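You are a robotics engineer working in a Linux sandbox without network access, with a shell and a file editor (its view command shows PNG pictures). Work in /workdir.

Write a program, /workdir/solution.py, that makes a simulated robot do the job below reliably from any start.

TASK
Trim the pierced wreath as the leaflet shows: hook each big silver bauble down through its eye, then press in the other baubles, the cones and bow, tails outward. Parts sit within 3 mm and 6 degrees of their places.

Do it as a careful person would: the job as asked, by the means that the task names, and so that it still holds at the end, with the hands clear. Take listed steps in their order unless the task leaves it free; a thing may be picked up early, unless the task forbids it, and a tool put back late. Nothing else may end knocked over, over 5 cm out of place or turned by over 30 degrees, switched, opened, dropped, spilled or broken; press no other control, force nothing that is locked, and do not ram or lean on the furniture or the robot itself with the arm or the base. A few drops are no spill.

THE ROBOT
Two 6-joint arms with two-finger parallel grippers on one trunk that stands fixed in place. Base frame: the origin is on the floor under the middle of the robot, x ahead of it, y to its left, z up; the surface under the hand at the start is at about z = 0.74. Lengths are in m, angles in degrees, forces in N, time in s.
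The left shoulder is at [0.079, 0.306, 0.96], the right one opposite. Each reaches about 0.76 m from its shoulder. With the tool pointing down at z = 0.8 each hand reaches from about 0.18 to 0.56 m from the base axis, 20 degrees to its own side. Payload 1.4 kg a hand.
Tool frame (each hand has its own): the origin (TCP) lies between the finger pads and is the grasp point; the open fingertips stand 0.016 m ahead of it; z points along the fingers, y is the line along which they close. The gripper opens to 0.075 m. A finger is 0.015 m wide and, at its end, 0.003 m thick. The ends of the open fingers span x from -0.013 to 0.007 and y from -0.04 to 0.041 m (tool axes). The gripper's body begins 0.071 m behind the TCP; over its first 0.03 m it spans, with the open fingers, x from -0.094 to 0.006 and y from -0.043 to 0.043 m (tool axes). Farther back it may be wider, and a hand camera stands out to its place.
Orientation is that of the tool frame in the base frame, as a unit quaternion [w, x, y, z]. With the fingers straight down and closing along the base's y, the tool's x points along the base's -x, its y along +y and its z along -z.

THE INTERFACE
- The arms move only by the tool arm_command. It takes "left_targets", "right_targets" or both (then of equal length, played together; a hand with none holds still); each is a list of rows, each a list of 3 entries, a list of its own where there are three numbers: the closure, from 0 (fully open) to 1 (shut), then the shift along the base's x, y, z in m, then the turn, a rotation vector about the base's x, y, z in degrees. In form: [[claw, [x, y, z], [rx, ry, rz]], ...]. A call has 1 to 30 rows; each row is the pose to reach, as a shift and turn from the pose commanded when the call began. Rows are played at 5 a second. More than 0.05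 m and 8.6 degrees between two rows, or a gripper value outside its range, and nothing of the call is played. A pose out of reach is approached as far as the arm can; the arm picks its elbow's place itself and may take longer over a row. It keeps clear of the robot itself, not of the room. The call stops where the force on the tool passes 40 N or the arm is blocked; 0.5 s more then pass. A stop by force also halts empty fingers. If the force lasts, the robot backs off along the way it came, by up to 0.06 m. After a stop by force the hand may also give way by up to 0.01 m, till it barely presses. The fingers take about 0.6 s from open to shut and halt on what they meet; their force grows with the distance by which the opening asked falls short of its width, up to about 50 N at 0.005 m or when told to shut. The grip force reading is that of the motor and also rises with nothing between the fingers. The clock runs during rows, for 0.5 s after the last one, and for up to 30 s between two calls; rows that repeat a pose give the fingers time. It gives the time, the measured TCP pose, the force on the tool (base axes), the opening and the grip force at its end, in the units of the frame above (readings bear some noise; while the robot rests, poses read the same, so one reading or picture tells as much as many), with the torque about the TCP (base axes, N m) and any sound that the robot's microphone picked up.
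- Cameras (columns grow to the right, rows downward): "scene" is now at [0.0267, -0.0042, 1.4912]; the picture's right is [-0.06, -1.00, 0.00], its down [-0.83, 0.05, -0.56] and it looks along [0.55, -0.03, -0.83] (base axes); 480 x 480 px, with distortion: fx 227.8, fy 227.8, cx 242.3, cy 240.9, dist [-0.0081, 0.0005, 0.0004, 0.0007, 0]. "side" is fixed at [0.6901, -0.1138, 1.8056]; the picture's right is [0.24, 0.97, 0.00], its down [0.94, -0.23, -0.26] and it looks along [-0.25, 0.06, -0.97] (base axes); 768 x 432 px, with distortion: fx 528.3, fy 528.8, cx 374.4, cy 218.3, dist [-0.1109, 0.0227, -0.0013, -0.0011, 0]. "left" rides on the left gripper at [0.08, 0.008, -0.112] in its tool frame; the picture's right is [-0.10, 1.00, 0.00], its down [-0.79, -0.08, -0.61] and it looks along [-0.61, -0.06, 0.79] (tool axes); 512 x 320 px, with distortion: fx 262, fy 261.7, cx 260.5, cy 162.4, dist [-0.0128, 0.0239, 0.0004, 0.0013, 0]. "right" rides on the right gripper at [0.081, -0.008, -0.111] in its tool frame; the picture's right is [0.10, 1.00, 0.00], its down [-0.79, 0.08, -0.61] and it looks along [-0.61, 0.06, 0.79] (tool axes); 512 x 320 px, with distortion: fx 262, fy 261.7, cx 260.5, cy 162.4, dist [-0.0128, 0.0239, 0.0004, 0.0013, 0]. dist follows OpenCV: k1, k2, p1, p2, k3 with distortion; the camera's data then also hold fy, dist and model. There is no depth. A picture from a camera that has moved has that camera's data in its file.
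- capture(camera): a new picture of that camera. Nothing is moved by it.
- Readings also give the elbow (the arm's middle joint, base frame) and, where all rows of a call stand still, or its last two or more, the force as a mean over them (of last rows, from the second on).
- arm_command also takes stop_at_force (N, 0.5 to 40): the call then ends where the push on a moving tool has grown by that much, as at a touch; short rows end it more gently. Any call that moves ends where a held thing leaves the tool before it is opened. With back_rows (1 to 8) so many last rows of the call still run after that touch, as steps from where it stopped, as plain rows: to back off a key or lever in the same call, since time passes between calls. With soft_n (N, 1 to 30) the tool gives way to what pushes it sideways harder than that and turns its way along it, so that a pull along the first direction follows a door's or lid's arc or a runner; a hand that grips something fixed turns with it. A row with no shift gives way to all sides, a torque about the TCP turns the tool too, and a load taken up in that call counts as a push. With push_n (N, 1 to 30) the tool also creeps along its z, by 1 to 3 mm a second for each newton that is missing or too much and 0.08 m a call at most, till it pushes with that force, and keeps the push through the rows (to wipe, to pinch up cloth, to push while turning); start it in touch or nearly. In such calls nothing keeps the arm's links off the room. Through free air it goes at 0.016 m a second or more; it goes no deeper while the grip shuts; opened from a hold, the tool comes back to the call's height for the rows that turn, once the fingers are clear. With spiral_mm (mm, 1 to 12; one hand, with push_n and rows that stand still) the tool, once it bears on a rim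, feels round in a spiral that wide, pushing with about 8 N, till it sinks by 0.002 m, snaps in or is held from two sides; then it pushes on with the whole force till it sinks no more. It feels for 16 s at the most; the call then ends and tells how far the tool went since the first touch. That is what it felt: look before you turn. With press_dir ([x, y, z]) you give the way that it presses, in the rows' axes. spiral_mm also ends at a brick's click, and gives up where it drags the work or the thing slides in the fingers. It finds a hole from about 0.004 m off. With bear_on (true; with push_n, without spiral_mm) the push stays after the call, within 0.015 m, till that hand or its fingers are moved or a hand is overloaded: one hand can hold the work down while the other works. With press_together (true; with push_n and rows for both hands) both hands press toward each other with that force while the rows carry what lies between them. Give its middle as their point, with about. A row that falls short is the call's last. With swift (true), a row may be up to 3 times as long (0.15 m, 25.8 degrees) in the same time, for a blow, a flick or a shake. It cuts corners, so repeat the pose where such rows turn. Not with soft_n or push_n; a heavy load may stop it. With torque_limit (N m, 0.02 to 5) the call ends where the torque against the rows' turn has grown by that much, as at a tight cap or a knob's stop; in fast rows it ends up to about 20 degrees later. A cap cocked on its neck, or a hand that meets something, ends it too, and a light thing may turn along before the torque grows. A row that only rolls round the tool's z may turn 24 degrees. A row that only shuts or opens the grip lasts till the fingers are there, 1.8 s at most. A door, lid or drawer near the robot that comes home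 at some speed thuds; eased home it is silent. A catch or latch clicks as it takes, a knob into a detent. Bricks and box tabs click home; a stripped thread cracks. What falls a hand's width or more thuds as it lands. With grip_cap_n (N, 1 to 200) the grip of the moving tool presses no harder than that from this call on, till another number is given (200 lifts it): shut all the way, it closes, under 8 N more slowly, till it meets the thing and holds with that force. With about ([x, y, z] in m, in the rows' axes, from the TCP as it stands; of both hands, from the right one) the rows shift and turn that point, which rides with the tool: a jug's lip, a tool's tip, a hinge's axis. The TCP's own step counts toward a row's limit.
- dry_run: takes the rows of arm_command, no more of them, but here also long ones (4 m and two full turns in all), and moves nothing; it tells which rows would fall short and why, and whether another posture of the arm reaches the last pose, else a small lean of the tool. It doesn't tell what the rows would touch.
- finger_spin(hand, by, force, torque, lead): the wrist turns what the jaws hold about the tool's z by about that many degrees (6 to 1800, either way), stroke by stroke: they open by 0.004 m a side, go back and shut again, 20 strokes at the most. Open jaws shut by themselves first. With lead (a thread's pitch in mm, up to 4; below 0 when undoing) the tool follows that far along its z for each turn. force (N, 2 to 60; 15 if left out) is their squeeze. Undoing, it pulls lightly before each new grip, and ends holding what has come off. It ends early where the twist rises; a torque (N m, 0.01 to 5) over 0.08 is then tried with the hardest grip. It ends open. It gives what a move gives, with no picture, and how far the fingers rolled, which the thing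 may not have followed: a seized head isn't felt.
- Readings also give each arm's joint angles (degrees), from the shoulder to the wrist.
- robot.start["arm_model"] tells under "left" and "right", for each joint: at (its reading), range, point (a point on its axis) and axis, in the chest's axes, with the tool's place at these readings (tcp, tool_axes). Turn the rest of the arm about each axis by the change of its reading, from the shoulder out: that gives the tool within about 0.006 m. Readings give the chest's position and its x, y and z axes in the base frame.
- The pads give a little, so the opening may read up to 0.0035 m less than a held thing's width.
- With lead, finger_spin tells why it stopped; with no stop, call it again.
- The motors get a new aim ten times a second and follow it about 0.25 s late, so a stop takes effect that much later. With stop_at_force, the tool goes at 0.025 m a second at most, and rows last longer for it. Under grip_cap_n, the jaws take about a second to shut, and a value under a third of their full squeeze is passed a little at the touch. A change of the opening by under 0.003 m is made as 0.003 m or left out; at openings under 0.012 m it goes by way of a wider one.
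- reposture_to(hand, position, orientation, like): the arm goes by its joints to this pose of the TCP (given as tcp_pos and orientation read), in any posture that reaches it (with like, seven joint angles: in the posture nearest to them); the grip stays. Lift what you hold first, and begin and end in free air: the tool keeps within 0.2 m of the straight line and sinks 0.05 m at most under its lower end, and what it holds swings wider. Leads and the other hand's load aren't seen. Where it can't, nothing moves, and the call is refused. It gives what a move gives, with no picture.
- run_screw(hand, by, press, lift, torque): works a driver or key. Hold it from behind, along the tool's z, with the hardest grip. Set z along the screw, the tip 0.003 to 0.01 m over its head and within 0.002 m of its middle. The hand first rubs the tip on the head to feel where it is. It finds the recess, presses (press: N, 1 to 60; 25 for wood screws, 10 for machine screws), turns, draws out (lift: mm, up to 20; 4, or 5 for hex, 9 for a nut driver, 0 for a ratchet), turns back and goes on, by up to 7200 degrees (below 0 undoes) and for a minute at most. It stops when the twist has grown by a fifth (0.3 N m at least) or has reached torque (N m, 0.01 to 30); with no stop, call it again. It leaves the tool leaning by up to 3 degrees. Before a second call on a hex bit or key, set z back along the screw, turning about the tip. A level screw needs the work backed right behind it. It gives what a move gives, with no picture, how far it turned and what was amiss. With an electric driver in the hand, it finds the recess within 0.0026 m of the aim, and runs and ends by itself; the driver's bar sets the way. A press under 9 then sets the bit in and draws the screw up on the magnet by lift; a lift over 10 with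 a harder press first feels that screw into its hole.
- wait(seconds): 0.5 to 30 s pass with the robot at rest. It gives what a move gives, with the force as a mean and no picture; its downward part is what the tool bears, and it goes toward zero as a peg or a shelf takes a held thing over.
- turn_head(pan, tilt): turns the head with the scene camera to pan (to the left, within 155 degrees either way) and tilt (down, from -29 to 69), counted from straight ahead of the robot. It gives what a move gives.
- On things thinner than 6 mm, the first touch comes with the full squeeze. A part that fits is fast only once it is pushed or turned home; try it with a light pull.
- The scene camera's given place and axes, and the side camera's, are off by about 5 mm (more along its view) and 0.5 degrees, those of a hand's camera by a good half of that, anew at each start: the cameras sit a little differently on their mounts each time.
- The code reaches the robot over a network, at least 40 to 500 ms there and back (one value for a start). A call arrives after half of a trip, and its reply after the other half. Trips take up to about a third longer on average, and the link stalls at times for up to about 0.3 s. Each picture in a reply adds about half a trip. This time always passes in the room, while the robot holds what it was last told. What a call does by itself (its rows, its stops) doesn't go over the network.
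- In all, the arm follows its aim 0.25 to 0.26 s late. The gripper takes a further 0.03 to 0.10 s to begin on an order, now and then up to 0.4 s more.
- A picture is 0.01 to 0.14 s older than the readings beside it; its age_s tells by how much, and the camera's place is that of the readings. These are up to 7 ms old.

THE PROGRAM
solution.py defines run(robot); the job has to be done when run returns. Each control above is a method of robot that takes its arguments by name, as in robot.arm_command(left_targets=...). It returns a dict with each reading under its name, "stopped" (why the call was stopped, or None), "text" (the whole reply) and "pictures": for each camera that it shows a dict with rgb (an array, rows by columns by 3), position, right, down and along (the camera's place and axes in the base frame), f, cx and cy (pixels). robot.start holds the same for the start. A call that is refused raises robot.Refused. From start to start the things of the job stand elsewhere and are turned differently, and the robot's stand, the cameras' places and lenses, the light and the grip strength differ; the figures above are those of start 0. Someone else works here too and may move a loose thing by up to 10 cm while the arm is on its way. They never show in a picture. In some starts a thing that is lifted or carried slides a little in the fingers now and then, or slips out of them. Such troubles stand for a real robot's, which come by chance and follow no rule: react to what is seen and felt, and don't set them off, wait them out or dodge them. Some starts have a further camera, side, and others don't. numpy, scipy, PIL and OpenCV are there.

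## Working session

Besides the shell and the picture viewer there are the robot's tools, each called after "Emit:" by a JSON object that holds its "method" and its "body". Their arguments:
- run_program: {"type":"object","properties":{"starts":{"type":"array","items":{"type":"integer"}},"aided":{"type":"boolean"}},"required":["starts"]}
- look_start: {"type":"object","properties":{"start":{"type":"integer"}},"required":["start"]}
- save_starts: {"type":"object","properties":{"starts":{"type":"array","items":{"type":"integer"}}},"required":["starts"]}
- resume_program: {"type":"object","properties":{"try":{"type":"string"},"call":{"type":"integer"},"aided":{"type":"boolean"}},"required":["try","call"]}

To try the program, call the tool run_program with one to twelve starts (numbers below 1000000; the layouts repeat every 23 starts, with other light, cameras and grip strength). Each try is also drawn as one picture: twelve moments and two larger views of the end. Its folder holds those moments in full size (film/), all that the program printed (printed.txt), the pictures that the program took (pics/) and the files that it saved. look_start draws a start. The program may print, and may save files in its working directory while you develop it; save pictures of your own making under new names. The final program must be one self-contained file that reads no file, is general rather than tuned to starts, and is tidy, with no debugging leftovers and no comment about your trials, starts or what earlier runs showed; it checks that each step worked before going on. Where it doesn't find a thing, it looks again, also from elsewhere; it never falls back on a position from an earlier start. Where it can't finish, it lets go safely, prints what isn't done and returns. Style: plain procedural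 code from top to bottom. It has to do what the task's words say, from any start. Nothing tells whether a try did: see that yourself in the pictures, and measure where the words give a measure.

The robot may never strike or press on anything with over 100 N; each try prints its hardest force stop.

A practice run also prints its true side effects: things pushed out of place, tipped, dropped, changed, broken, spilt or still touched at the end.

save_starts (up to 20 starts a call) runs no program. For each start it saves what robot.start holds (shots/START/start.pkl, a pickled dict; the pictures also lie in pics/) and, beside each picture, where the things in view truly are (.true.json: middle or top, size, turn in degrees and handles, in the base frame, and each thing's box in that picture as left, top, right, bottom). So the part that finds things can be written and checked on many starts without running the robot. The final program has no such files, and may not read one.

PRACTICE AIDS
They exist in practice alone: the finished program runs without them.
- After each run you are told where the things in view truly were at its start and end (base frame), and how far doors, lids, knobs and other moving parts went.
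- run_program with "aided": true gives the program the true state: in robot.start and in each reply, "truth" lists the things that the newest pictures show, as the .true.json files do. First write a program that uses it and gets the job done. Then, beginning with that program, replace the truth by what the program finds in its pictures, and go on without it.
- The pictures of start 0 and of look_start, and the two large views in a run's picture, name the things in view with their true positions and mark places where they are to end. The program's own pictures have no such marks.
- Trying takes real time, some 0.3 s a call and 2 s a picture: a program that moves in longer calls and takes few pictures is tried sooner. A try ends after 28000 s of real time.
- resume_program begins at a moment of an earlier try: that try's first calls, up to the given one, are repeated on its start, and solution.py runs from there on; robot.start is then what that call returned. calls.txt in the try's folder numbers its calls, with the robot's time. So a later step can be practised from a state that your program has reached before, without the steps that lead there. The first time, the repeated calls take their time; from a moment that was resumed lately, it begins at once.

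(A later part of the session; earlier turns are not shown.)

View /workdir/v/leaflet.png

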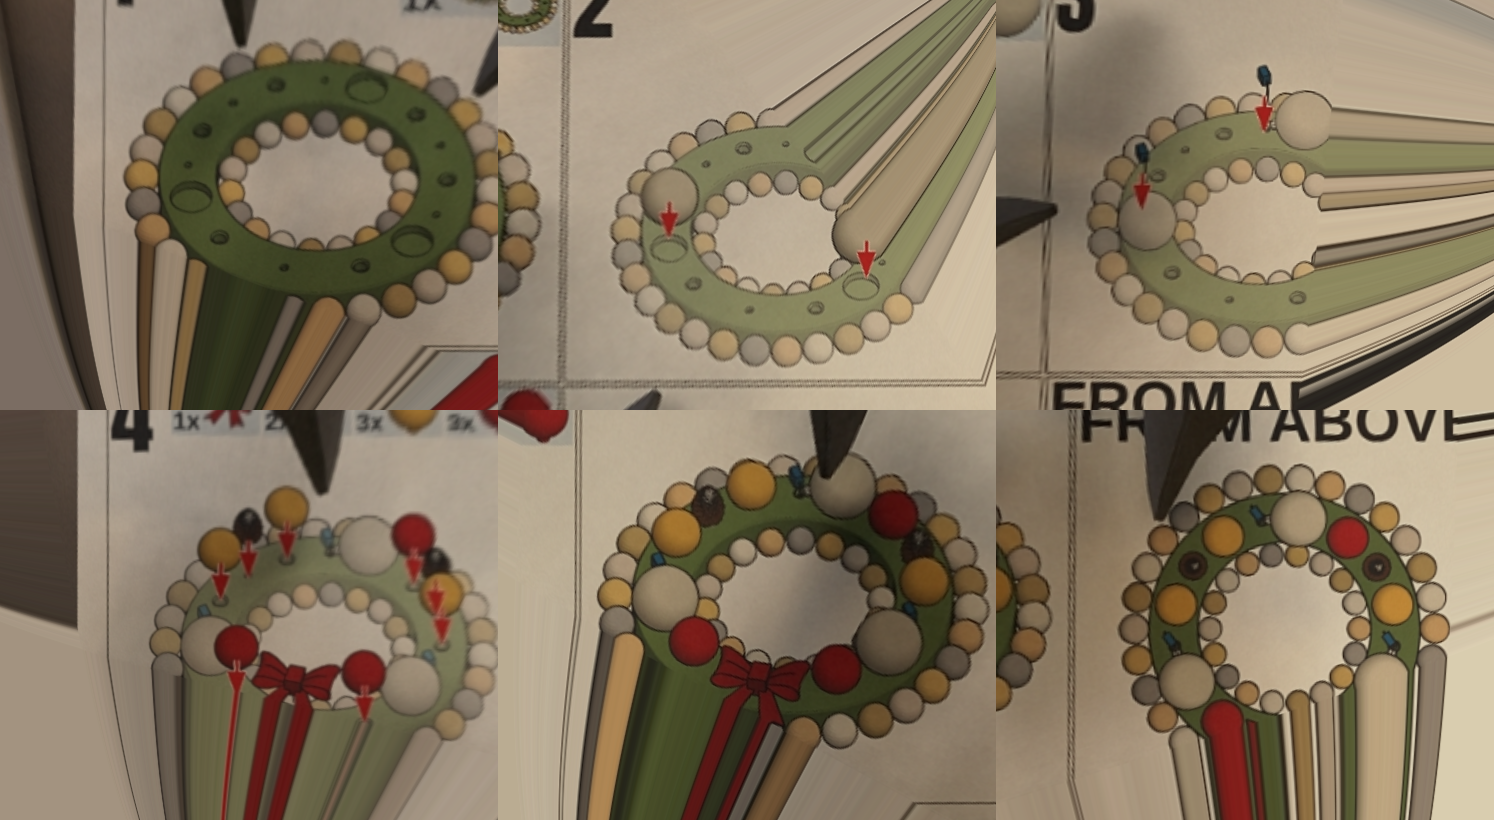

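```bash
cd /workdir && wc -l src/*.py && cat src/a_base.py
```

```text
  446 src/a_base.py
  403 src/b_wreath.py
   71 src/c_room.py
   96 src/d_shapes.py
  231 src/e_fit.py
  166 src/f_find.py
  117 src/g_hands.py
  179 src/h_plan.py
  195 src/i_carry.py
 1904 total
"""Trim the pierced wreath as the leaflet shows.

The arms are first calibrated against the wreath's own hole pattern. Every part is then found
by fitting its shape to the edges in the hand cameras' pictures, carried to its place (set down
and taken anew on the way where one grip cannot do it), pressed home and checked.
Lengths are in metres, angles in radians and poses are 4x4 matrices in the base frame.
"""
import itertools
from functools import partial
from types import SimpleNamespace as Record

import cv2
import numpy as np
from scipy.sparse import csr_matrix
from scipy.sparse.csgraph import dijkstra
from scipy.spatial.transform import Rotation

MM, DEG = 0.001, np.pi / 180
UP = np.array([0.0, 0.0, 1.0])
TABLE = 0.74
random = np.random.default_rng(0)
world = Record(robot=None, arms={}, wreath=None, boxes={}, parts=[], heard="",
               floor=TABLE + 0.08)


class Trouble(Exception):
    """A step did not work out and has to be planned anew."""


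# ---------------------------------------------------------------- poses

def pose(position=(0, 0, 0), rotation=np.eye(3)):
    position, rotation = np.asarray(position, float), np.asarray(rotation, float)
    T = np.zeros(np.broadcast_shapes(position.shape[:-1], rotation.shape[:-2]) + (4, 4))
    T[..., :3, :3], T[..., :3, 3], T[..., 3, 3] = rotation, position, 1
    return T


def turn(axis, angle):
    """A turn about the x, y or z axis (0, 1, 2)."""
    i, j = (axis + 1) % 3, (axis + 2) % 3
    T = np.zeros(np.shape(angle) + (4, 4)) + np.eye(4)
    T[..., i, i] = T[..., j, j] = np.cos(angle)
    T[..., j, i], T[..., i, j] = np.sin(angle), -np.sin(angle)
    return T


def rotation(vector):
    vector = np.array(vector, float)
    return Rotation.from_rotvec(vector.reshape(-1, 3)).as_matrix().reshape(vector.shape + (3,))


def inverse(T):
    R = np.swapaxes(T[..., :3, :3], -1, -2)
    return pose(-(R @ T[..., :3, 3:])[..., 0], R)


def nudged(T, step):
    """T shifted by step[:3] and turned about its own origin by step[3:], in the outer axes."""
    step = np.asarray(step, float)
    return pose(T[..., :3, 3] + step[..., :3], rotation(step[..., 3:]) @ T[..., :3, :3])


def difference(A, B):
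    """The step that nudges B to A."""
    R = A[..., :3, :3] @ np.swapaxes(B[..., :3, :3], -1, -2)
    spin = Rotation.from_matrix(R.reshape(-1, 3, 3)).as_rotvec().reshape(R.shape[:-1])
    return np.concatenate([A[..., :3, 3] - B[..., :3, 3], spin], -1)


def shifted(T, shift):
    return pose(shift) @ T


def carry(T, points):
    return points @ np.swapaxes(T[..., :3, :3], -1, -2) + T[..., None, :3, 3]


def norm(v):
    return np.sqrt((v * v).sum(-1))


def unit(v):
    return v / (norm(v)[..., None] + 1e-12)


def heading(v):
    return np.arctan2(v[..., 1], v[..., 0])


def polar(radius, angle, z=0.0):
    return np.stack(np.broadcast_arrays(radius * np.cos(angle), radius * np.sin(angle), z), -1)


# ---------------------------------------------------------------- the arms' geometry

LINKS = pose([[0, 0, 0], [0.02, 0, 0], [0, 0, 0.264], [0.245, 0, 0.06], [0, 0, -0.074], [0, 0, 0]])
AXES = (2, 1, 1, 1, 0, 2)
ZEROS = np.array([0, 0, -90, -90, 0, 0]) * DEG
FLANGE = turn(1, np.pi) @ pose([0.044, 0, 0.1663])
LIMITS = np.array([[-130, -80, 29, -87, -87, -117], [130, 115, 172, 87, 87, 117]]) * DEG
MASSES = np.array([0, 1.47, 0.98, 0.47, 0.4, 0.75])
MASS_CENTRES = np.array([[0, 0, 0], [0, 0, 0.13], [0.125, 0, 0.05], [0, 0, -0.055], [0, 0, 0], [-0.02, 0, -0.07]])
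STIFFNESS = np.array([80, 80, 80, 10, 10, 10.0])
MOUNTS = {"left": pose([0.0801, 0.0077, -0.111], rotation(np.array([-28.5, -31.47, 91.7]) * DEG)),
          "right": pose([0.0801, -0.0077, -0.1114], rotation(np.array([-30.6, -27.75, 81.1]) * DEG))}
OPENING = 0.075
BACKLASH, UNLOADED = 0.14 * DEG, np.array([1, 0, 0, 0, 1, 1], bool)

# What the readings miss: joint zeros, sag under load, backlash, the arm's foot, the camera's mount.
ERROR_MEAN = np.r_[np.zeros(6), np.full(3, 0.3 * DEG), -0.2 * DEG, np.full(5, -0.07 * DEG), np.zeros(4), -0.7 * DEG,
                   np.zeros(7)]
ERROR_SPREAD = np.r_[np.array([1, 1, 1, 3, 3, 3]) * DEG, np.full(3, 0.2 * DEG), np.full(6, 0.07 * DEG),
                     np.array([6, 5, 4]) * MM, np.array([0.4, 0.5, 0.01]) * DEG, np.full(3, 2 * MM),
                     np.full(3, 0.3 * DEG)]


def chain(arm, q):
    """The frames of the six links."""
    T, frames = pose(arm.shoulder), []
    for j in range(6):
        T = T @ LINKS[j] @ turn(AXES[j], q[..., j] + ZEROS[j])
        frames.append(T)
    return np.stack(frames, -3)


def forward(arm, q):
    return chain(arm, q)[..., 5, :, :] @ FLANGE


def backward(arm, T):
    """The joint angles of a tool pose, NaN where it is out of reach."""
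    T = T @ inverse(FLANGE)
    wrist = T[..., :3, 3] - arm.shoulder
    swing = heading(wrist)
    M = turn(2, -swing) @ T
    pitch = np.arctan2(M[..., 0, 2], M[..., 2, 2])
    out = norm(wrist[..., :2]) - 0.02 + 0.074 * np.sin(pitch)
    up = wrist[..., 2] + 0.074 * np.cos(pitch)
    upper, fore = 0.264, np.hypot(0.245, 0.06)
    cosine = (out ** 2 + up ** 2 - upper ** 2 - fore ** 2) / (2 * upper * fore)
    bend = np.arccos(np.where(np.abs(cosine) < 1, cosine, np.nan))
    shoulder = np.arctan2(out, up) - np.arctan2(fore * np.sin(bend), upper + fore * cosine)
    elbow = bend + np.arctan2(0.06, 0.245)
    return np.stack([swing, shoulder, elbow, pitch + np.pi - shoulder - elbow,
                     np.arcsin(np.clip(-M[..., 1, 2], -1, 1)), np.arctan2(M[..., 1, 0], M[..., 1, 1])], -1)


def joint_axes(frames):
    return np.stack([frames[..., j, :3, AXES[j]] for j in range(6)], -2)


def jacobian(arm, q, point):
    frames = chain(arm, q)
    axes = joint_axes(frames)
    columns = np.concatenate([np.cross(axes, point[..., None, :] - frames[..., :3, 3]), axes], -1)
    return np.swapaxes(columns, -1, -2)


def weight_torque(arm, q):
    frames = chain(arm, q)
    centres = carry(frames, MASS_CENTRES[:, None])[..., 0, :]
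    moment = np.cumsum((MASSES[:, None] * centres)[..., ::-1, :], -2)[..., ::-1, :]
    moment = moment - np.cumsum(MASSES[::-1])[::-1, None] * frames[..., :3, 3]
    return (np.cross(moment, -9.81 * UP) * joint_axes(frames)).sum(-1)


def joint_error(arm, q, lean, errors):
    sag = np.zeros(np.broadcast_shapes(q.shape, errors.shape[:-1] + (6,)))
    sag[..., 1:4] = errors[..., 6:9] * weight_torque(arm, q)[..., 1:4] / [6, 5, 1]
    return errors[..., :6] + sag + errors[..., 9:15] * lean


def foot_error(arm, errors):
    step = errors[..., 15:21] + errors[..., 3:4] * [0.22, 0, 0, 0, 0, 0]
    return nudged(pose(arm.shoulder), step) @ pose(-arm.shoulder)


def true_tool(arm, q, lean=0.0, errors=None):
    """Where the tool truly is at the joint readings q; lean is the side on which the backlash lies."""
    errors = arm.errors if errors is None else errors
    return foot_error(arm, errors) @ forward(arm, q + joint_error(arm, q, lean, errors))


def mount(arm, errors=None):
    return nudged(MOUNTS[arm.name], (arm.errors if errors is None else errors)[..., 21:])


def joints_for(arm, T, lean=0.0):
    """The joint readings at which the tool truly is at T."""
    q = backward(arm, inverse(foot_error(arm, arm.errors)) @ T)
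    return q - joint_error(arm, q, lean, arm.errors)


def joint_room(q):
    """The least distance to a joint's limit; negative where q cannot be reached."""
    return np.nan_to_num(np.minimum(q - LIMITS[0], LIMITS[1] - q).min(-1), nan=-1.0)


# ---------------------------------------------------------------- keeping clear of things

FINGER_Z = np.array([-60, -51, -48, -42, -31, -20, -10, -2, 4, 9, 13, 16]) * MM
FINGER_FRONT = np.array([-96, -96, -80, -65, -50, -40, -30, -22.5, -17, -12.5, -9.5, -7]) * MM
FINGER_THICKNESS = np.array([23, 23, 21, 19, 14.5, 10.5, 7, 5.3, 4.3, 3.6, 3, 2.6]) * MM
FINGER_BACK = 7.5 * MM
FINGER_POINTS = np.array([[x, y, z, max(0, -z) / 15]
                          for z, front, thickness in zip(FINGER_Z, FINGER_FRONT, FINGER_THICKNESS)
                          for x in np.linspace(front, FINGER_BACK, 4 if z > 0 else 6) for y in (0, thickness)])
BODY_POINTS = np.array([[x, y, -70, 15] for x in np.linspace(-87, -3, 6) for y in np.linspace(-33, 33, 5)]
                       + [[-44, 0, z, 36] for z in (-110, -140, -170)] + [[x, 0, -125, 12] for x in (5, 25, 45, 65)]
                       + [[86, y, -120, 20] for y in (-8, 8)]) * MM
LINK_POINTS = [(2, [0, 0, 0], 0.055), (2, [0.07, 0, 0.055], 0.05), (2, [0.16, 0, 0.06], 0.045),
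               (3, [0, 0, 0], 0.05), (3, [0.035, 0, -0.074], 0.04), (3, [0.065, 0, -0.074], 0.04)]
TRUNK = (pose([0.05, 0, 0.835]), np.array([0.127, 0.44, 0.03]))
MAST = (pose([-0.03, 0, 1.2]), np.array([0.09, 0.09, 0.4]))
WREATH_TOP = 0.7692


def hand_spheres(gap):
    """The gripper at an opening as spheres (x, y, z, radius) in the tool frame."""
    shut = np.vstack([FINGER_POINTS, FINGER_POINTS * [1, -1, 1, 1], BODY_POINTS])
    sides = np.repeat([0.5, -0.5, 0], [len(FINGER_POINTS), len(FINGER_POINTS), len(BODY_POINTS)])
    return shut + np.multiply.outer(gap, sides[:, None] * [0, 1, 0, 0])


def placed(T, spheres):
    centres = carry(T, spheres[..., :3])
    return np.concatenate([centres, np.broadcast_to(spheres[..., 3:], centres.shape[:-1] + (1,))], -1)


def arm_spheres(arm, q, gap, load=None):
    frames, tool = chain(arm, q), true_tool(arm, q)
    links = [placed(frames[..., j, :, :], np.array([[*centre, radius]])) for j, centre, radius in LINK_POINTS]
    held = [] if load is None else [placed(tool, load)]
    return np.concatenate(links + [placed(tool, hand_spheres(gap))] + held, -2)


def part_spheres(but=None):
    """The spheres of each part that is not in a hand."""
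    return [placed(part.pose, part.shape.spheres) for part in world.parts if part is not but and not part.holder]


def distance_to_spheres(points, spheres):
    squares = (points ** 2).sum(1)[:, None] + (spheres[:, :3] ** 2).sum(1) - 2 * points @ spheres[:, :3].T
    return (np.sqrt(np.abs(squares)) - spheres[:, 3]).min(1)


def distance_to_box(points, box):
    outside = np.abs((points - box[0][:3, 3]) @ box[0][:3, :3]) - box[1]
    return norm(np.maximum(outside, 0)) + np.minimum(outside.max(-1), 0)


def distance_to_wreath(points):
    radius = norm(points[..., :2] - world.wreath[:2, 3])
    side, above = np.abs(radius - 0.1135) - 0.04, points[..., 2] - WREATH_TOP + 0.014
    return np.hypot(np.maximum(side, 0), np.maximum(above, 0)) - 0.014


def distance_to_room(points, parts, far=0.03):
    """How far points are from the fixed things, the wreath and the spheres of the given parts, up to far."""
    distance, columns = np.full(len(points), far), np.ascontiguousarray(points.T)
    things = [(T[:3, 3], np.abs(T[:3, :3]) @ half, partial(distance_to_box, box=(T, half)))
              for T, half in (TRUNK, MAST, *world.boxes.values())]
    things += [(spheres[0, :3], (np.abs(spheres[:, :3] - spheres[0, :3]) + spheres[:, 3:]).max(0),
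                partial(distance_to_spheres, spheres=spheres)) for spheres in parts]
    if world.wreath is not None:
        things.append((world.wreath[:3, 3], np.array([0.17, 0.17, 0.001]) + UP * 0.015, distance_to_wreath))
    for centre, half, measure in things:
        near = np.flatnonzero(np.abs(columns[1] - centre[1]) < half[1] + far)
        for axis in (2, 0):
            near = near[np.abs(columns[axis, near] - centre[axis]) < half[axis] + far]
        if len(near):
            distance[near] = np.minimum(distance[near], measure(points[near]))
    return distance


def distance_to_arm(points, arm):
    body = arm_spheres(arm, arm.q, arm.gap, load_spheres(arm))
    return distance_to_spheres(points, body[(body[:, 3] > 0.005) | (np.arange(len(body)) % 5 == 0)] + [0, 0, 0, 0.025])


def clearance(spheres, but=None, arm=None):
    """How far each set of spheres keeps from the table, the room and, for an arm's spheres, the other arm."""
    points = spheres[..., :3].reshape(-1, 3)
    distance = np.minimum(points[:, 2] - world.floor, distance_to_room(points, part_spheres(but), 0.1))
    if arm is not None:
        distance = np.minimum(distance, distance_to_arm(points, other_arm(arm)))
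    return (distance.reshape(spheres.shape[:-1]) - spheres[..., 3]).min(-1)


def load_spheres(arm):
    held = [placed(part.in_hand, part.shape.spheres) for part in world.parts if part.holder is arm]
    return held[0] if held else None


def room_at(arm, q):
    return clearance(arm_spheres(arm, q, arm.gap, load_spheres(arm)), arm=arm)


# ---------------------------------------------------------------- moving

def take_readings(reply):
    """Joint angles from the joint and tool readings together, which is finer than either."""
    for arm in world.arms.values():
        side = np.sign(arm.shoulder[1])
        read = np.array(reply[arm.name + "_joint angles"]) * DEG
        q = np.array([-side * read[0], read[1], read[3], read[4], side * (read[5] - np.pi / 2), side * read[6]])
        w, x, y, z = reply[arm.name + "_orientation"]
        tool = pose(reply[arm.name + "_tcp_pos"], Rotation.from_quat([x, y, z, w]).as_matrix())
        weights = np.repeat([1 / (0.1 * MM), 1 / (0.05 * DEG)], 3)
        A = np.vstack([jacobian(arm, q, tool[:3, 3]) * weights[:, None], np.eye(6) / (0.04 * DEG)])
        misfit = np.r_[difference(tool, forward(arm, q)) * weights, np.zeros(6)]
        q = q + np.linalg.lstsq(A, misfit, rcond=None)[0]
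        if arm.q is None:
            arm.q = arm.aim = q
        pushed = (arm.aim - q - arm.lag_bias) / (friction_lag(arm, q, 1) - arm.lag_bias)
        arm.q, arm.lean = q, np.clip(np.where(UNLOADED, arm.lean + (q - arm.q) / BACKLASH, pushed), -1, 1)
        arm.gap, arm.grip_force = reply[arm.name + "_finger_gap"], reply[arm.name + "_grasp_force"]
        arm.force = np.array(reply[arm.name + "_wrist_force"])
    world.heard += " " + str(reply.get("heard", ""))


def friction_lag(arm, q, way):
    """How far the aim has to lead each joint for it to slide in the given way (+1 or -1)."""
    load = np.abs(weight_torque(arm, q))
    band = ([0.2, 0.55, 0.35, 0.45, 0.6, 0.6] + load * [0, 0.1, 0.1, 0.25, 0.2, 0]) * DEG
    return arm.lag_bias + way * band * arm.lag_scale


def tool_of(arm):
    return true_tool(arm, arm.q, arm.lean)


def play(arm, aims, **options):
    """Send joint aims as rows; the arm's aim is taken up anew where the call is cut short."""
    aims = np.clip(aims, LIMITS[0] - 2 * DEG, LIMITS[1] + 2 * DEG)
    for first in range(0, len(aims), 30):
        steps = difference(forward(arm, aims[first:first + 30]), forward(arm, arm.aim))
        rows = [[arm.claw, step[:3].tolist(), (step[3:] / DEG).tolist()] for step in steps]
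        reply = world.robot.arm_command(**{arm.name + "_targets": rows}, **options)
        before = arm.aim, arm.q, tool_of(arm)  #D
        arm.aim = aims[first:first + 30][-1]
        take_readings(reply)
        if getattr(world, "verbose", 0): print("      n", world.robot.n, "daim", (arm.aim - before[0]) / DEG, "dq", (arm.q - before[1]) / DEG, "lag", (arm.aim - arm.q) / DEG, "d", (tool_of(arm) - before[2])[:3, 3] * 1e3)  #D
        short = [key for key in reply if "out of reach" in key]
        if reply["stopped"] or short:
            arm.aim = arm.q.copy()
            raise Trouble(f"the {arm.name} arm stopped: {reply['stopped'] or reply[short[0]]}")


def ramp(arm, start, end, pace=1.0):
    """Evenly spaced joint angles from start to end, each within a row's reach of the one before."""
    steps = np.diff(forward(arm, np.linspace(start, end, 9)), axis=0)
    length = max(norm(steps[:, :3, 3]).max() / 0.04, norm(steps[:, :3, :3].reshape(-1, 9)).max() / (10 * DEG))
    return list(np.linspace(start, end, int(8 * length / pace) + 2)[1:])


def follow(arm, waypoints):
    """Pass through joint waypoints, leading each joint by its friction."""
    aims, q = [arm.aim], arm.q
    for goal in waypoints:
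        way = np.sign(goal - q) * (np.abs(goal - q) > 0.1 * DEG)
        aims += ramp(arm, aims[-1], goal + friction_lag(arm, goal, way))
        arm.way, slid, q = way, np.abs(goal - q) > 2 * DEG, goal
    play(arm, aims[1:] + aims[-1:] * 2)
    for _ in range(2):
        if (np.abs(arm.aim - arm.q - arm.lag_bias) > friction_lag(arm, arm.q, 1.3) - arm.lag_bias + 0.3 * DEG).any():
            play(arm, aims[-1:] * 2)
    arm.lean, arm.leads = np.where(slid & UNLOADED, arm.way, arm.lean), np.zeros((3, 6))
    miss = np.clip(arm.aim - arm.q - friction_lag(arm, arm.q, arm.way), -0.5 * DEG, 0.5 * DEG) * slid
    arm.lag_bias = arm.lag_bias + 0.1 * miss * ~UNLOADED
    arm.lag_scale = np.clip(arm.lag_scale + 0.1 * miss * arm.way / DEG, 0.5, 1.8)


def route(arm, goal):
    """Waypoints on which the arm and what it holds keep clear of everything."""
    if joint_room(goal) < 0:
        raise Trouble(f"the {arm.name} arm does not reach")

    def length(a, b):
        return norm((b - a) * [1.5, 1.5, 1, 0.6, 0.6, 0.4])

    def free(i, j):
        if (i, j) not in checked:
            path = np.linspace(nodes[i], nodes[j], int(length(nodes[i], nodes[j]) / (2.5 * DEG)) + 3)
            wanted = np.minimum(np.minimum(ends[0] + length(arm.q, path) * 0.03, ends[1] + length(goal, path) * 0.03),
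                                0.025)
            checked[i, j] = (room_at(arm, path) > wanted - 0.002).all()
        return checked[i, j]

    nodes, checked = [arm.q, goal], {}
    ends = np.minimum(room_at(arm, np.array(nodes)), 0.015)
    if free(0, 1):
        return [goal]
    for q in (arm.q, goal, (arm.q + goal) / 2):
        tool = true_tool(arm, q)
        nodes += [joints_for(arm, shifted(tool, rise * way)) for rise in (0.05, 0.11) for way in (UP, -tool[:3, 2])]
        nodes += [q - [0, lift * DEG, 0, 0, 0, 0] for lift in (12, 30)]
        nodes.append(np.r_[q[0], arm.park[1:4], 0, q[5]])
    usable = [i for i in range(2, len(nodes)) if joint_room(nodes[i]) > 0]
    paths = [(0, *via, 1) for count in (1, 2) for via in itertools.permutations(usable, count)]
    paths.sort(key=lambda path: sum(length(nodes[i], nodes[j]) + 0.05 for i, j in zip(path, path[1:])))
    for path in paths:
        if all(free(i, j) for i, j in zip(path, path[1:])):
            return [nodes[i] for i in path[1:]]
    raise Trouble(f"no free way for the {arm.name} arm")


def travel(arm, goal):
    follow(arm, route(arm, goal))


def set_fingers(arm, gap, **options):
    arm.claw = float(np.clip(1 - gap / OPENING, 0, 1))
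    play(arm, [arm.aim] * 4, **options)


def other_arm(arm):
    return world.arms["left" if arm.name == "right" else "right"]


def is_parked(arm):
    return np.abs(arm.q - arm.park).max() < 5 * DEG


def park(arm):
    if not is_parked(arm):
        travel(arm, arm.park)


def make_way(arm, goal):
    """Park the other arm if it is near the way of this one."""
    spheres = arm_spheres(arm, np.linspace(arm.q, goal, 8), arm.gap).reshape(-1, 4)
    if (distance_to_arm(spheres[:, :3], other_arm(arm)) - spheres[:, 3]).min() < 0.02:
        park(other_arm(arm))


def start_arms():
    for name, side in (("left", 1), ("right", -1)):
        world.arms[name] = Record(name=name, shoulder=np.array([0.06, 0.3 * side, 0.96]), errors=ERROR_MEAN.copy(),
                                  park=np.array([55 * side, -12, 100, 75, 0, 0]) * DEG, claw=0.0, q=None,
                                  way=np.zeros(6), lean=np.zeros(6), leads=np.zeros((3, 6)),
                                  lag_bias=np.zeros(6), lag_scale=np.ones(6), gains=np.ones(3, np.float32))
    take_readings(world.robot.start)
    for arm in world.arms.values():
        make_view(world.robot.start["pictures"][arm.name], arm)
```

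```bash
cd /workdir && cat src/g_hands.py src/h_plan.py
```

```text
# ---------------------------------------------------------------- fine moves

# Joints stick and then slip, the elbow by several millimetres, so near the work it is kept still.
JOINT_SETS = np.array(list(itertools.product((False, True), repeat=6)))[1:]
SLIP = np.array([0.06, 0.15, 0.4, 0.14, 0.17, 0.12])
SHOULDER, ELBOW = np.eye(6)[1], np.eye(6)[2]
PINCH = np.array([0, 0, 0.01])


def way_out(T):
    """The steepest direction in which the open fingers at the tool pose T can leave what lies between them."""
    return unit(UP - T[..., :3, 1] * T[..., 2, 1, None])


def creep(arm, waypoints):
    """Pass through close joint waypoints. Moving joints are led by their friction, which is learnt on the spot;
    the aims of the others are put in the middle of it, so that they do not slip."""
    goal = waypoints[-1]
    moving = np.abs(goal - arm.q) > 0.03 * DEG
    way = (np.sign(goal - arm.q) * moving).astype(int)
    goal, joints = goal + 0.8 * (way - arm.lean) * moving * UNLOADED * BACKLASH, np.arange(6)
    lead = friction_lag(arm, goal, way * [1.1, 1.15, 1, 1, 0.9, 0.9]) + arm.leads[way, joints]
    aims = [arm.aim]
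    for q in [*waypoints[:-1], goal]:
        aims += ramp(arm, aims[-1], np.where(moving, q, arm.q) + lead, 0.4)
    play(arm, aims[1:] + aims[-1:] * 3)
    arm.way = way
    arm.leads[way, joints] += np.clip(0.8 * (goal - arm.q), -0.3 * DEG, 0.5 * DEG) * moving


def miss_at(arm, goal, point):
    """The step from the tool to the pose goal, taken at a point that is given in the tool frame."""
    return difference(goal @ pose(point), tool_of(arm) @ pose(point))


def leverage(arm, q, point):
    """How a point of the tool moves and turns with each joint."""
    return jacobian(arm, q, carry(true_tool(arm, q), point[None])[0])


def steer(arm, goal, point, across=0.6 * MM, along=2 * MM):
    """Bring a point of the tool finely to a pose, moving only the joints that are worth it.
    It may miss by so much across and along the arc on which the shoulder moves it."""
    arc = unit(leverage(arm, arm.q, point)[:3, 1])
    weights = np.eye(6) * 2 / DEG
    weights[:3, :3] = 2 * (np.eye(3) / across + np.outer(arc, arc) * (1 / along - 1 / across))
    for _ in range(10):
        miss = weights @ miss_at(arm, goal, point)
        if norm(miss[:3]) < 2 and norm(miss[3:]) < 3.5:
            return True
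        A = weights @ leverage(arm, arm.q, point) * DEG
        parts = A * JOINT_SETS[:, None, :]
        steps = np.linalg.solve(np.swapaxes(parts, 1, 2) @ parts + 2 * np.eye(6), (miss @ parts)[..., None])[..., 0]
        costs = ((steps @ A.T - miss) ** 2).sum(1) + 2 * (steps ** 2).sum(1) + JOINT_SETS @ (SLIP ** 2 * (A ** 2).sum(0))
        creep(arm, [arm.q + steps[costs.argmin()] * DEG])
    return False


def elbow_still(arm, q, goal, point):
    """Joint angles near q, with the same elbow, that put a point of the tool where the pose goal has it."""
    weights = np.repeat([1 / (0.3 * MM), 1 / DEG], 3)
    for _ in range(4):
        miss = difference(goal @ pose(point), true_tool(arm, q, arm.lean) @ pose(point)) * weights
        q = q + np.linalg.lstsq(leverage(arm, q, point) * weights[:, None] * (1 - ELBOW), miss, rcond=None)[0]
    return q, norm(miss)


def glide(arm, goal, point=PINCH, step=0.005):
    """Move a point of the tool on a straight line to a pose nearby, with the elbow still if that will do."""
    start = tool_of(arm) @ pose(point)
    change = difference(goal @ pose(point), start)
    count = int(max(norm(change[:3]) / step, norm(change[3:]) * 0.1 / step)) + 1
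    poses = nudged(start, np.linspace(0, 1, count + 1)[:, None] * change) @ pose(-point)
    if elbow_still(arm, arm.q, goal, point)[1] < 1.6:
        line = np.array([elbow_still(arm, arm.q, T, point)[0] for T in poses])
    else:
        line = joints_for(arm, poses, arm.lean)
    if joint_room(line).min() < -DEG:
        raise Trouble(f"the {arm.name} arm cannot go straight on")
    creep(arm, line[1:] - line[0] + arm.q)


def short_of(arm, goal, point, shift):
    """The pose, off the pose goal by a shift, from which the tool gets there with the elbow still."""
    q, turned = elbow_still(arm, joints_for(arm, goal, arm.lean), shifted(goal, shift), point)
    return true_tool(arm, q, arm.lean) if turned < 4 and joint_room(q) > 0 else shifted(goal, shift)


def on_arc(arm, goal, point, rise):
    """The pose, higher than the pose goal by rise, from which the shoulder alone lowers the tool there."""
    q = joints_for(arm, goal, arm.lean)
    return true_tool(arm, q + SHOULDER * rise / leverage(arm, q, point)[2, 1], arm.lean)


def sink(arm, goal, point):
    """Lower the tool by the shoulder alone, gently, to the height of the pose goal; gives how far it stays above."""
    for _ in range(3):
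        above = -miss_at(arm, goal, point)[2]
        if above > 0.4 * MM:
            creep(arm, [arm.q - SHOULDER * above / leverage(arm, arm.q, point)[2, 1]])
    return -miss_at(arm, goal, point)[2]


def bear(arm, force, point):
    """Press with a force at a point of the tool, by aiming as far beyond as the soft joints need."""
    give = leverage(arm, arm.q, point)[:3].T @ force / STIFFNESS
    arm.way, arm.leads = np.zeros(6), np.minimum(np.abs(arm.leads), 0.3 * DEG) * np.sign(arm.leads)
    aim = np.clip(arm.q + give + friction_lag(arm, arm.q, np.clip(give / DEG, -1, 1)), *LIMITS)
    aims = ramp(arm, arm.aim, aim, 0.3)
    play(arm, aims + aims[-1:] * 3)


def relax(arm):
    """Take all force off the tool."""
    bear(arm, np.zeros(3), np.zeros(3))


# ---------------------------------------------------------------- planning grips

TIP, TIP_HALF = 16 * MM, 7.2 * MM
PLAY, RELEASE = 4.5 * MM, 2 * MM
APPROACH = 0.045
# How high each part's origin lies over the wreath's top when it is home, and how it lies on the table.
SEATS = {"silver": [0, 0, 22.2], "hook": [9, 0, 16], "red": [0, 0, 20.3], "gold": [0, 0, 20.3], "cone": [0, 0, 15],
         "bow": [8, 0, 9]}
LYING = {"silver": [], "hook": [turn(0, 90 * DEG), turn(0, -90 * DEG)], "red": [turn(1, 58 * DEG)],
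         "gold": [turn(1, 58 * DEG)], "cone": [turn(1, 90 * DEG)], "bow": [turn(1, 26 * DEG)]}
HOOK_HEADING = 120 * DEG


def seat(kind, angle, spin):
    """The pose of a part that is home in the place at an angle of the wreath, turned by spin."""
    return world.wreath @ pose(polar(HOLE_CIRCLE, angle * DEG)) @ turn(2, spin) @ pose(np.array(SEATS[kind]) * MM)


def goals(place):
    """The poses in which a part may end in its place."""
    kind, angle = PLACES[place]
    if kind == "silver":
        spins = heading(polar(1, PLACES[place + 3][1] * DEG) - polar(1, angle * DEG))
    else:
        spins = {"hook": HOOK_HEADING, "bow": angle * DEG}.get(kind, np.arange(24) * 15 * DEG)
    return seat(kind, angle, np.atleast_1d(spins))


def pinches(frames, width, depth, up=None):
    """Grips that close along the y axes of frames, with the fingertips reaching by depth past their origins."""
    count = len(frames)
    G = frames @ turn(1, random.uniform(-np.pi, np.pi, count)) @ turn(2, np.pi * random.integers(2, size=count))
    rise = np.tile(-UP, (count, 1)) if up is None else np.array(up) @ G[:, :3, :3]
    rise = rise * -np.sign(rise[:, 2:])
    along = -TIP_HALF * np.clip(rise[:, 0] / 0.42, -1, 1)
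    height = random.uniform(*depth, count) * MM - along * rise[:, 0] - TIP_HALF * np.abs(rise[:, 0])
    return G @ pose(-(np.c_[along, np.zeros(count), np.full(count, TIP)] + rise * height[:, None])), np.full(count, width)


def sample_grips(shape):
    """Tool poses in a part's frame at which the fingers meet only what they are to hold, and their widths."""
    def at(centre, spins):
        return pose(np.array(centre) * MM) @ turn(2, spins)

    any_way, across = random.uniform(-np.pi, np.pi, 1200), np.full(200, np.pi / 2)
    if shape.radius:
        sets = [pinches(pose(np.zeros(3), Rotation.random(2500, random).as_matrix()), 2 * shape.radius, (6, 11))]
    elif shape.kind == "cone":
        sets = [pinches(at([0, 0, 0], any_way), 0.0265, (6, 10)), pinches(at([0, 0, -24], any_way[:400]), 0.0042, (3, 4))]
    elif shape.kind == "hook":
        sets = [pinches(at([0, 0, -6], across), 0.0194, (3.6, 3.6), [0, 1, 0]),
                pinches(at(random.uniform([0, 0, 0], [5, 0, 3], (600, 3)), 0.0), 0.0079, (4, 6))]
    else:
        sets = [pinches(at([-8, 0, 0], across), 0.0195, (2, 4), UP)]
    G, widths = (np.concatenate(column) for column in zip(*sets))
    fine = np.ones(len(G), bool)
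    for gap, room in ((0, -1.5 * MM), (2 * PLAY, 0)):
        hand = placed(G, hand_spheres(widths + gap))
        distance = distance_to_spheres(hand[..., :3].reshape(-1, 3), shape.spheres).reshape(len(G), -1)
        fine &= (distance - hand[..., 3]).min(1) > room
    return G[fine], widths[fine]


def support(points):
    """The height of the board or the table under each point, and how far the point is within that top's edge."""
    corners = np.array(list(itertools.product((-1, 1), (-1, 1), (0,))))
    things = [carry(world.boxes[name][0], corners * world.boxes[name][1]) for name in BOARDS]
    things += [part.pose[:3, 3] for part in world.parts if not part.holder]
    things.append(carry(world.wreath, polar(0.16, np.arange(12) * 30 * DEG)))
    hull = cv2.convexHull(np.vstack(things)[:, :2].astype(np.float32))
    heights = np.full(len(points), TABLE)
    within = np.array([cv2.pointPolygonTest(hull, (float(x), float(y)), True) for x, y in points[:, :2]])
    for name in BOARDS:
        local = carry(inverse(world.boxes[name][0]), points)[:, :2]
        inside = (BOARDS[name][1] - np.abs(local)).min(1)
        hollow = norm(local[:, None] - DIMPLES).min(1) - BORES["silver"] if name == "left" else 1
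        heights[inside > 0], within[inside > 0] = BOARD_TOP, np.minimum(inside, hollow)[inside > 0]
    return heights, within


def stations(part):
    """Poses in which a part can be set down to be taken anew: in a free place of the wreath, or lying."""
    kind, shape = part.kind, part.shape
    taken = np.array([other.pose[:3, 3] for other in world.parts if other is not part]).reshape(-1, 3)
    hosts = {"silver": ["silver"], "hook": ["cone", "bow"], "bow": ["cone", "bow"], "cone": ["cone", "bow"]}.get(kind, [])
    poses = [seat(kind, angle, (np.arange(36) + random.uniform()) * 10 * DEG) for host, angle in PLACES if host in hosts
             and (norm(taken - carry(world.wreath, polar(HOLE_CIRCLE, angle * DEG)[None])) > 0.03).all()]
    if kind == "silver" and not part.holder:
        poses.append(pose(part.pose[:3, 3]) @ turn(2, np.arange(24) * 15 * DEG))
    for lying in LYING[kind]:
        count = 4000
        spins = turn(2, random.uniform(-np.pi, np.pi, count) * (kind in ("red", "gold", "cone")))
        T = turn(2, random.uniform(-np.pi, np.pi, count)) @ lying @ spins
        T[:, :2, 3] = world.wreath[:2, 3] + random.uniform([-0.25, -0.48], [0.2, 0.4], (count, 2))
        heights, within = support(T[:, :3, 3])
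        T[:, 2, 3] = heights - (carry(lying, shape.spheres[:, :3])[:, 2] - shape.spheres[:, 3]).min()
        T = T[within > np.where(heights > TABLE, norm(shape.marks).max() * 0.7, 0.005)]
        poses.append(T[room_of(placed(shifted(T, 0.015 * UP), shape.spheres), part, 0.02) > 0.0145][:400])
    return np.concatenate(poses + [np.zeros((0, 4, 4))])


def room_of(spheres, part, far):
    """How far each set of spheres keeps from everything but the table and the given part, up to about far."""
    distance = distance_to_room(spheres[..., :3].reshape(-1, 3), part_spheres(part), far + spheres[..., 3].max(initial=0))
    return (distance.reshape(spheres.shape[:-1]) - spheres[..., 3]).min(-1)


def strain(q):
    """The cost of working at the joint angles q: endless at the joints' limits."""
    room = joint_room(q)
    return np.where(room > 2 * DEG, np.maximum(1 - room / (14 * DEG), 0) ** 2, np.inf)


def crowding(arm, part, rests, grips, widths, play):
    """The further cost of grips for what the hand comes near, there and on its way in and out."""
    T, room, effort = rests @ grips, np.full(len(grips), 0.006), np.zeros(len(grips))
    fingers = hand_spheres(0)[:, 2] > -0.04
    for out, up in ((0, 0), (0.008, 0), (APPROACH, 0), (0.018, 0), (0.03, 0), (0, 0.02), (0, 0.045)):
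        live = np.flatnonzero((room > 0.5 * MM) & np.isfinite(effort))
        if not len(live):
            break
        poses = shifted(T[live], up * UP + out * way_out(T[live]))
        effort[live] = np.maximum(effort[live], strain(joints_for(arm, poses)))
        hand = placed(poses, hand_spheres(widths[live] + 2 * play[live] * (not up)))
        above = hand[..., 2] - hand[..., 3] - TABLE + np.where(fingers, 0.006 * (widths[live, None] < 0.02), -0.004)
        room[live] = np.min([room[live], above.min(1), room_of(hand[:, fingers], part, 0.006),
                             room_of(hand[:, ~fingers], part, 0.01) - 0.004], 0)
        if out:
            own = placed(inverse(rests[live]), hand)
            distance = distance_to_spheres(own[..., :3].reshape(-1, 3), part.shape.spheres).reshape(len(live), -1)
            room[live] *= (distance - own[..., 3]).min(1) > -0.5 * MM
    return np.where(room > 0.5 * MM, 2 * (1 - room / 0.006) ** 2 + 0.5 * effort, np.inf)


def plan(part, place):
    """The cheapest chain of grips and resting poses that takes a part to its place.

    Resting poses and grips are the nodes of a graph; an edge joins them where an arm can make that grip there.
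    Only the edges of the most promising chains are checked for room. Gives the first grip and where it leads.
    """
    arms, ends = list(world.arms.values()), goals(place)
    rests = np.concatenate([ends, stations(part), part.pose[None]])
    grips, widths = sample_grips(part.shape)
    if part.holder:
        rests = rests[:-1]
        grips, widths = np.concatenate([grips, inverse(part.in_hand)[None]]), np.r_[widths, part.width]
    corners = placed(grips, BODY_POINTS[[0, 4, 25, 29, -2, -1]])
    heights = np.einsum("ri,gci->rgc", rests[:, 2, :3], corners[..., :3]) + rests[:, 2, 3, None, None] - corners[..., 3]
    r, g = np.nonzero((heights.min(2) > TABLE) & (rests[:, 2, :3] @ grips[:, :3, 2].T < -0.4))
    tools = rests[r] @ grips[g]
    costs = np.array([strain(backward(arm, tools) - arm.errors[:6]) for arm in arms]) + 1 + 0.6 * (1 + tools[:, 2, 2])
    a, e = np.nonzero(np.isfinite(costs))
    r, g, costs = r[e], g[e], costs[a, e] + random.uniform(0, 0.05, len(e))
    nodes, count = len(rests) + a * len(grips) + g, len(rests) + 2 * len(grips)
    start = len(rests) + (1 + (part.holder is arms[1])) * len(grips) - 1 if part.holder else len(rests) - 1
    checked = np.zeros(len(costs), bool)
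    for rounds in range(150):
        graph = csr_matrix((np.minimum(costs, 1e3), (r, nodes)), (count, count))
        behind = dijkstra(graph, False, start)
        ahead, following, _ = dijkstra(graph, False, np.arange(len(ends)), True, min_only=True)
        through = costs + np.minimum(behind[r] + ahead[nodes], behind[nodes] + ahead[r])
        if ahead[start] > 100:
            break
        if checked[through < ahead[start] + 1e-6].all():
            grip = start if part.holder else following[start]
            k, rest = (grip - len(rests)) % len(grips), following[grip]
            print("  plan cost %.2f" % ahead[start], "rounds", rounds, "edges", len(costs), "home", rest < len(ends))  #D
            return Record(arm=arms[(grip - len(rests)) // len(grips)], grip=grips[k], width=widths[k], rest=rests[rest],
                          home=rest < len(ends))
        batch = np.argsort(np.where(checked, np.inf, through))[:80]
        for i, arm in enumerate(arms):
            if len(own := batch[(a[batch] == i) & ~checked[batch]]):
                play = np.where(r[own] < len(ends), RELEASE, PLAY)
                costs[own] += crowding(arm, part, rests[r[own]], grips[g[own]], widths[g[own]], play)
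        checked[batch] = True
    print("  no plan", rounds, "at start", np.isfinite(costs[r == len(rests) - 1]).sum(), (r == len(rests) - 1).sum(), "at goal", np.isfinite(costs[r < len(ends)]).sum(), (r < len(ends)).sum(), "grips", len(grips), "rests", len(rests))  #D
    return None
```

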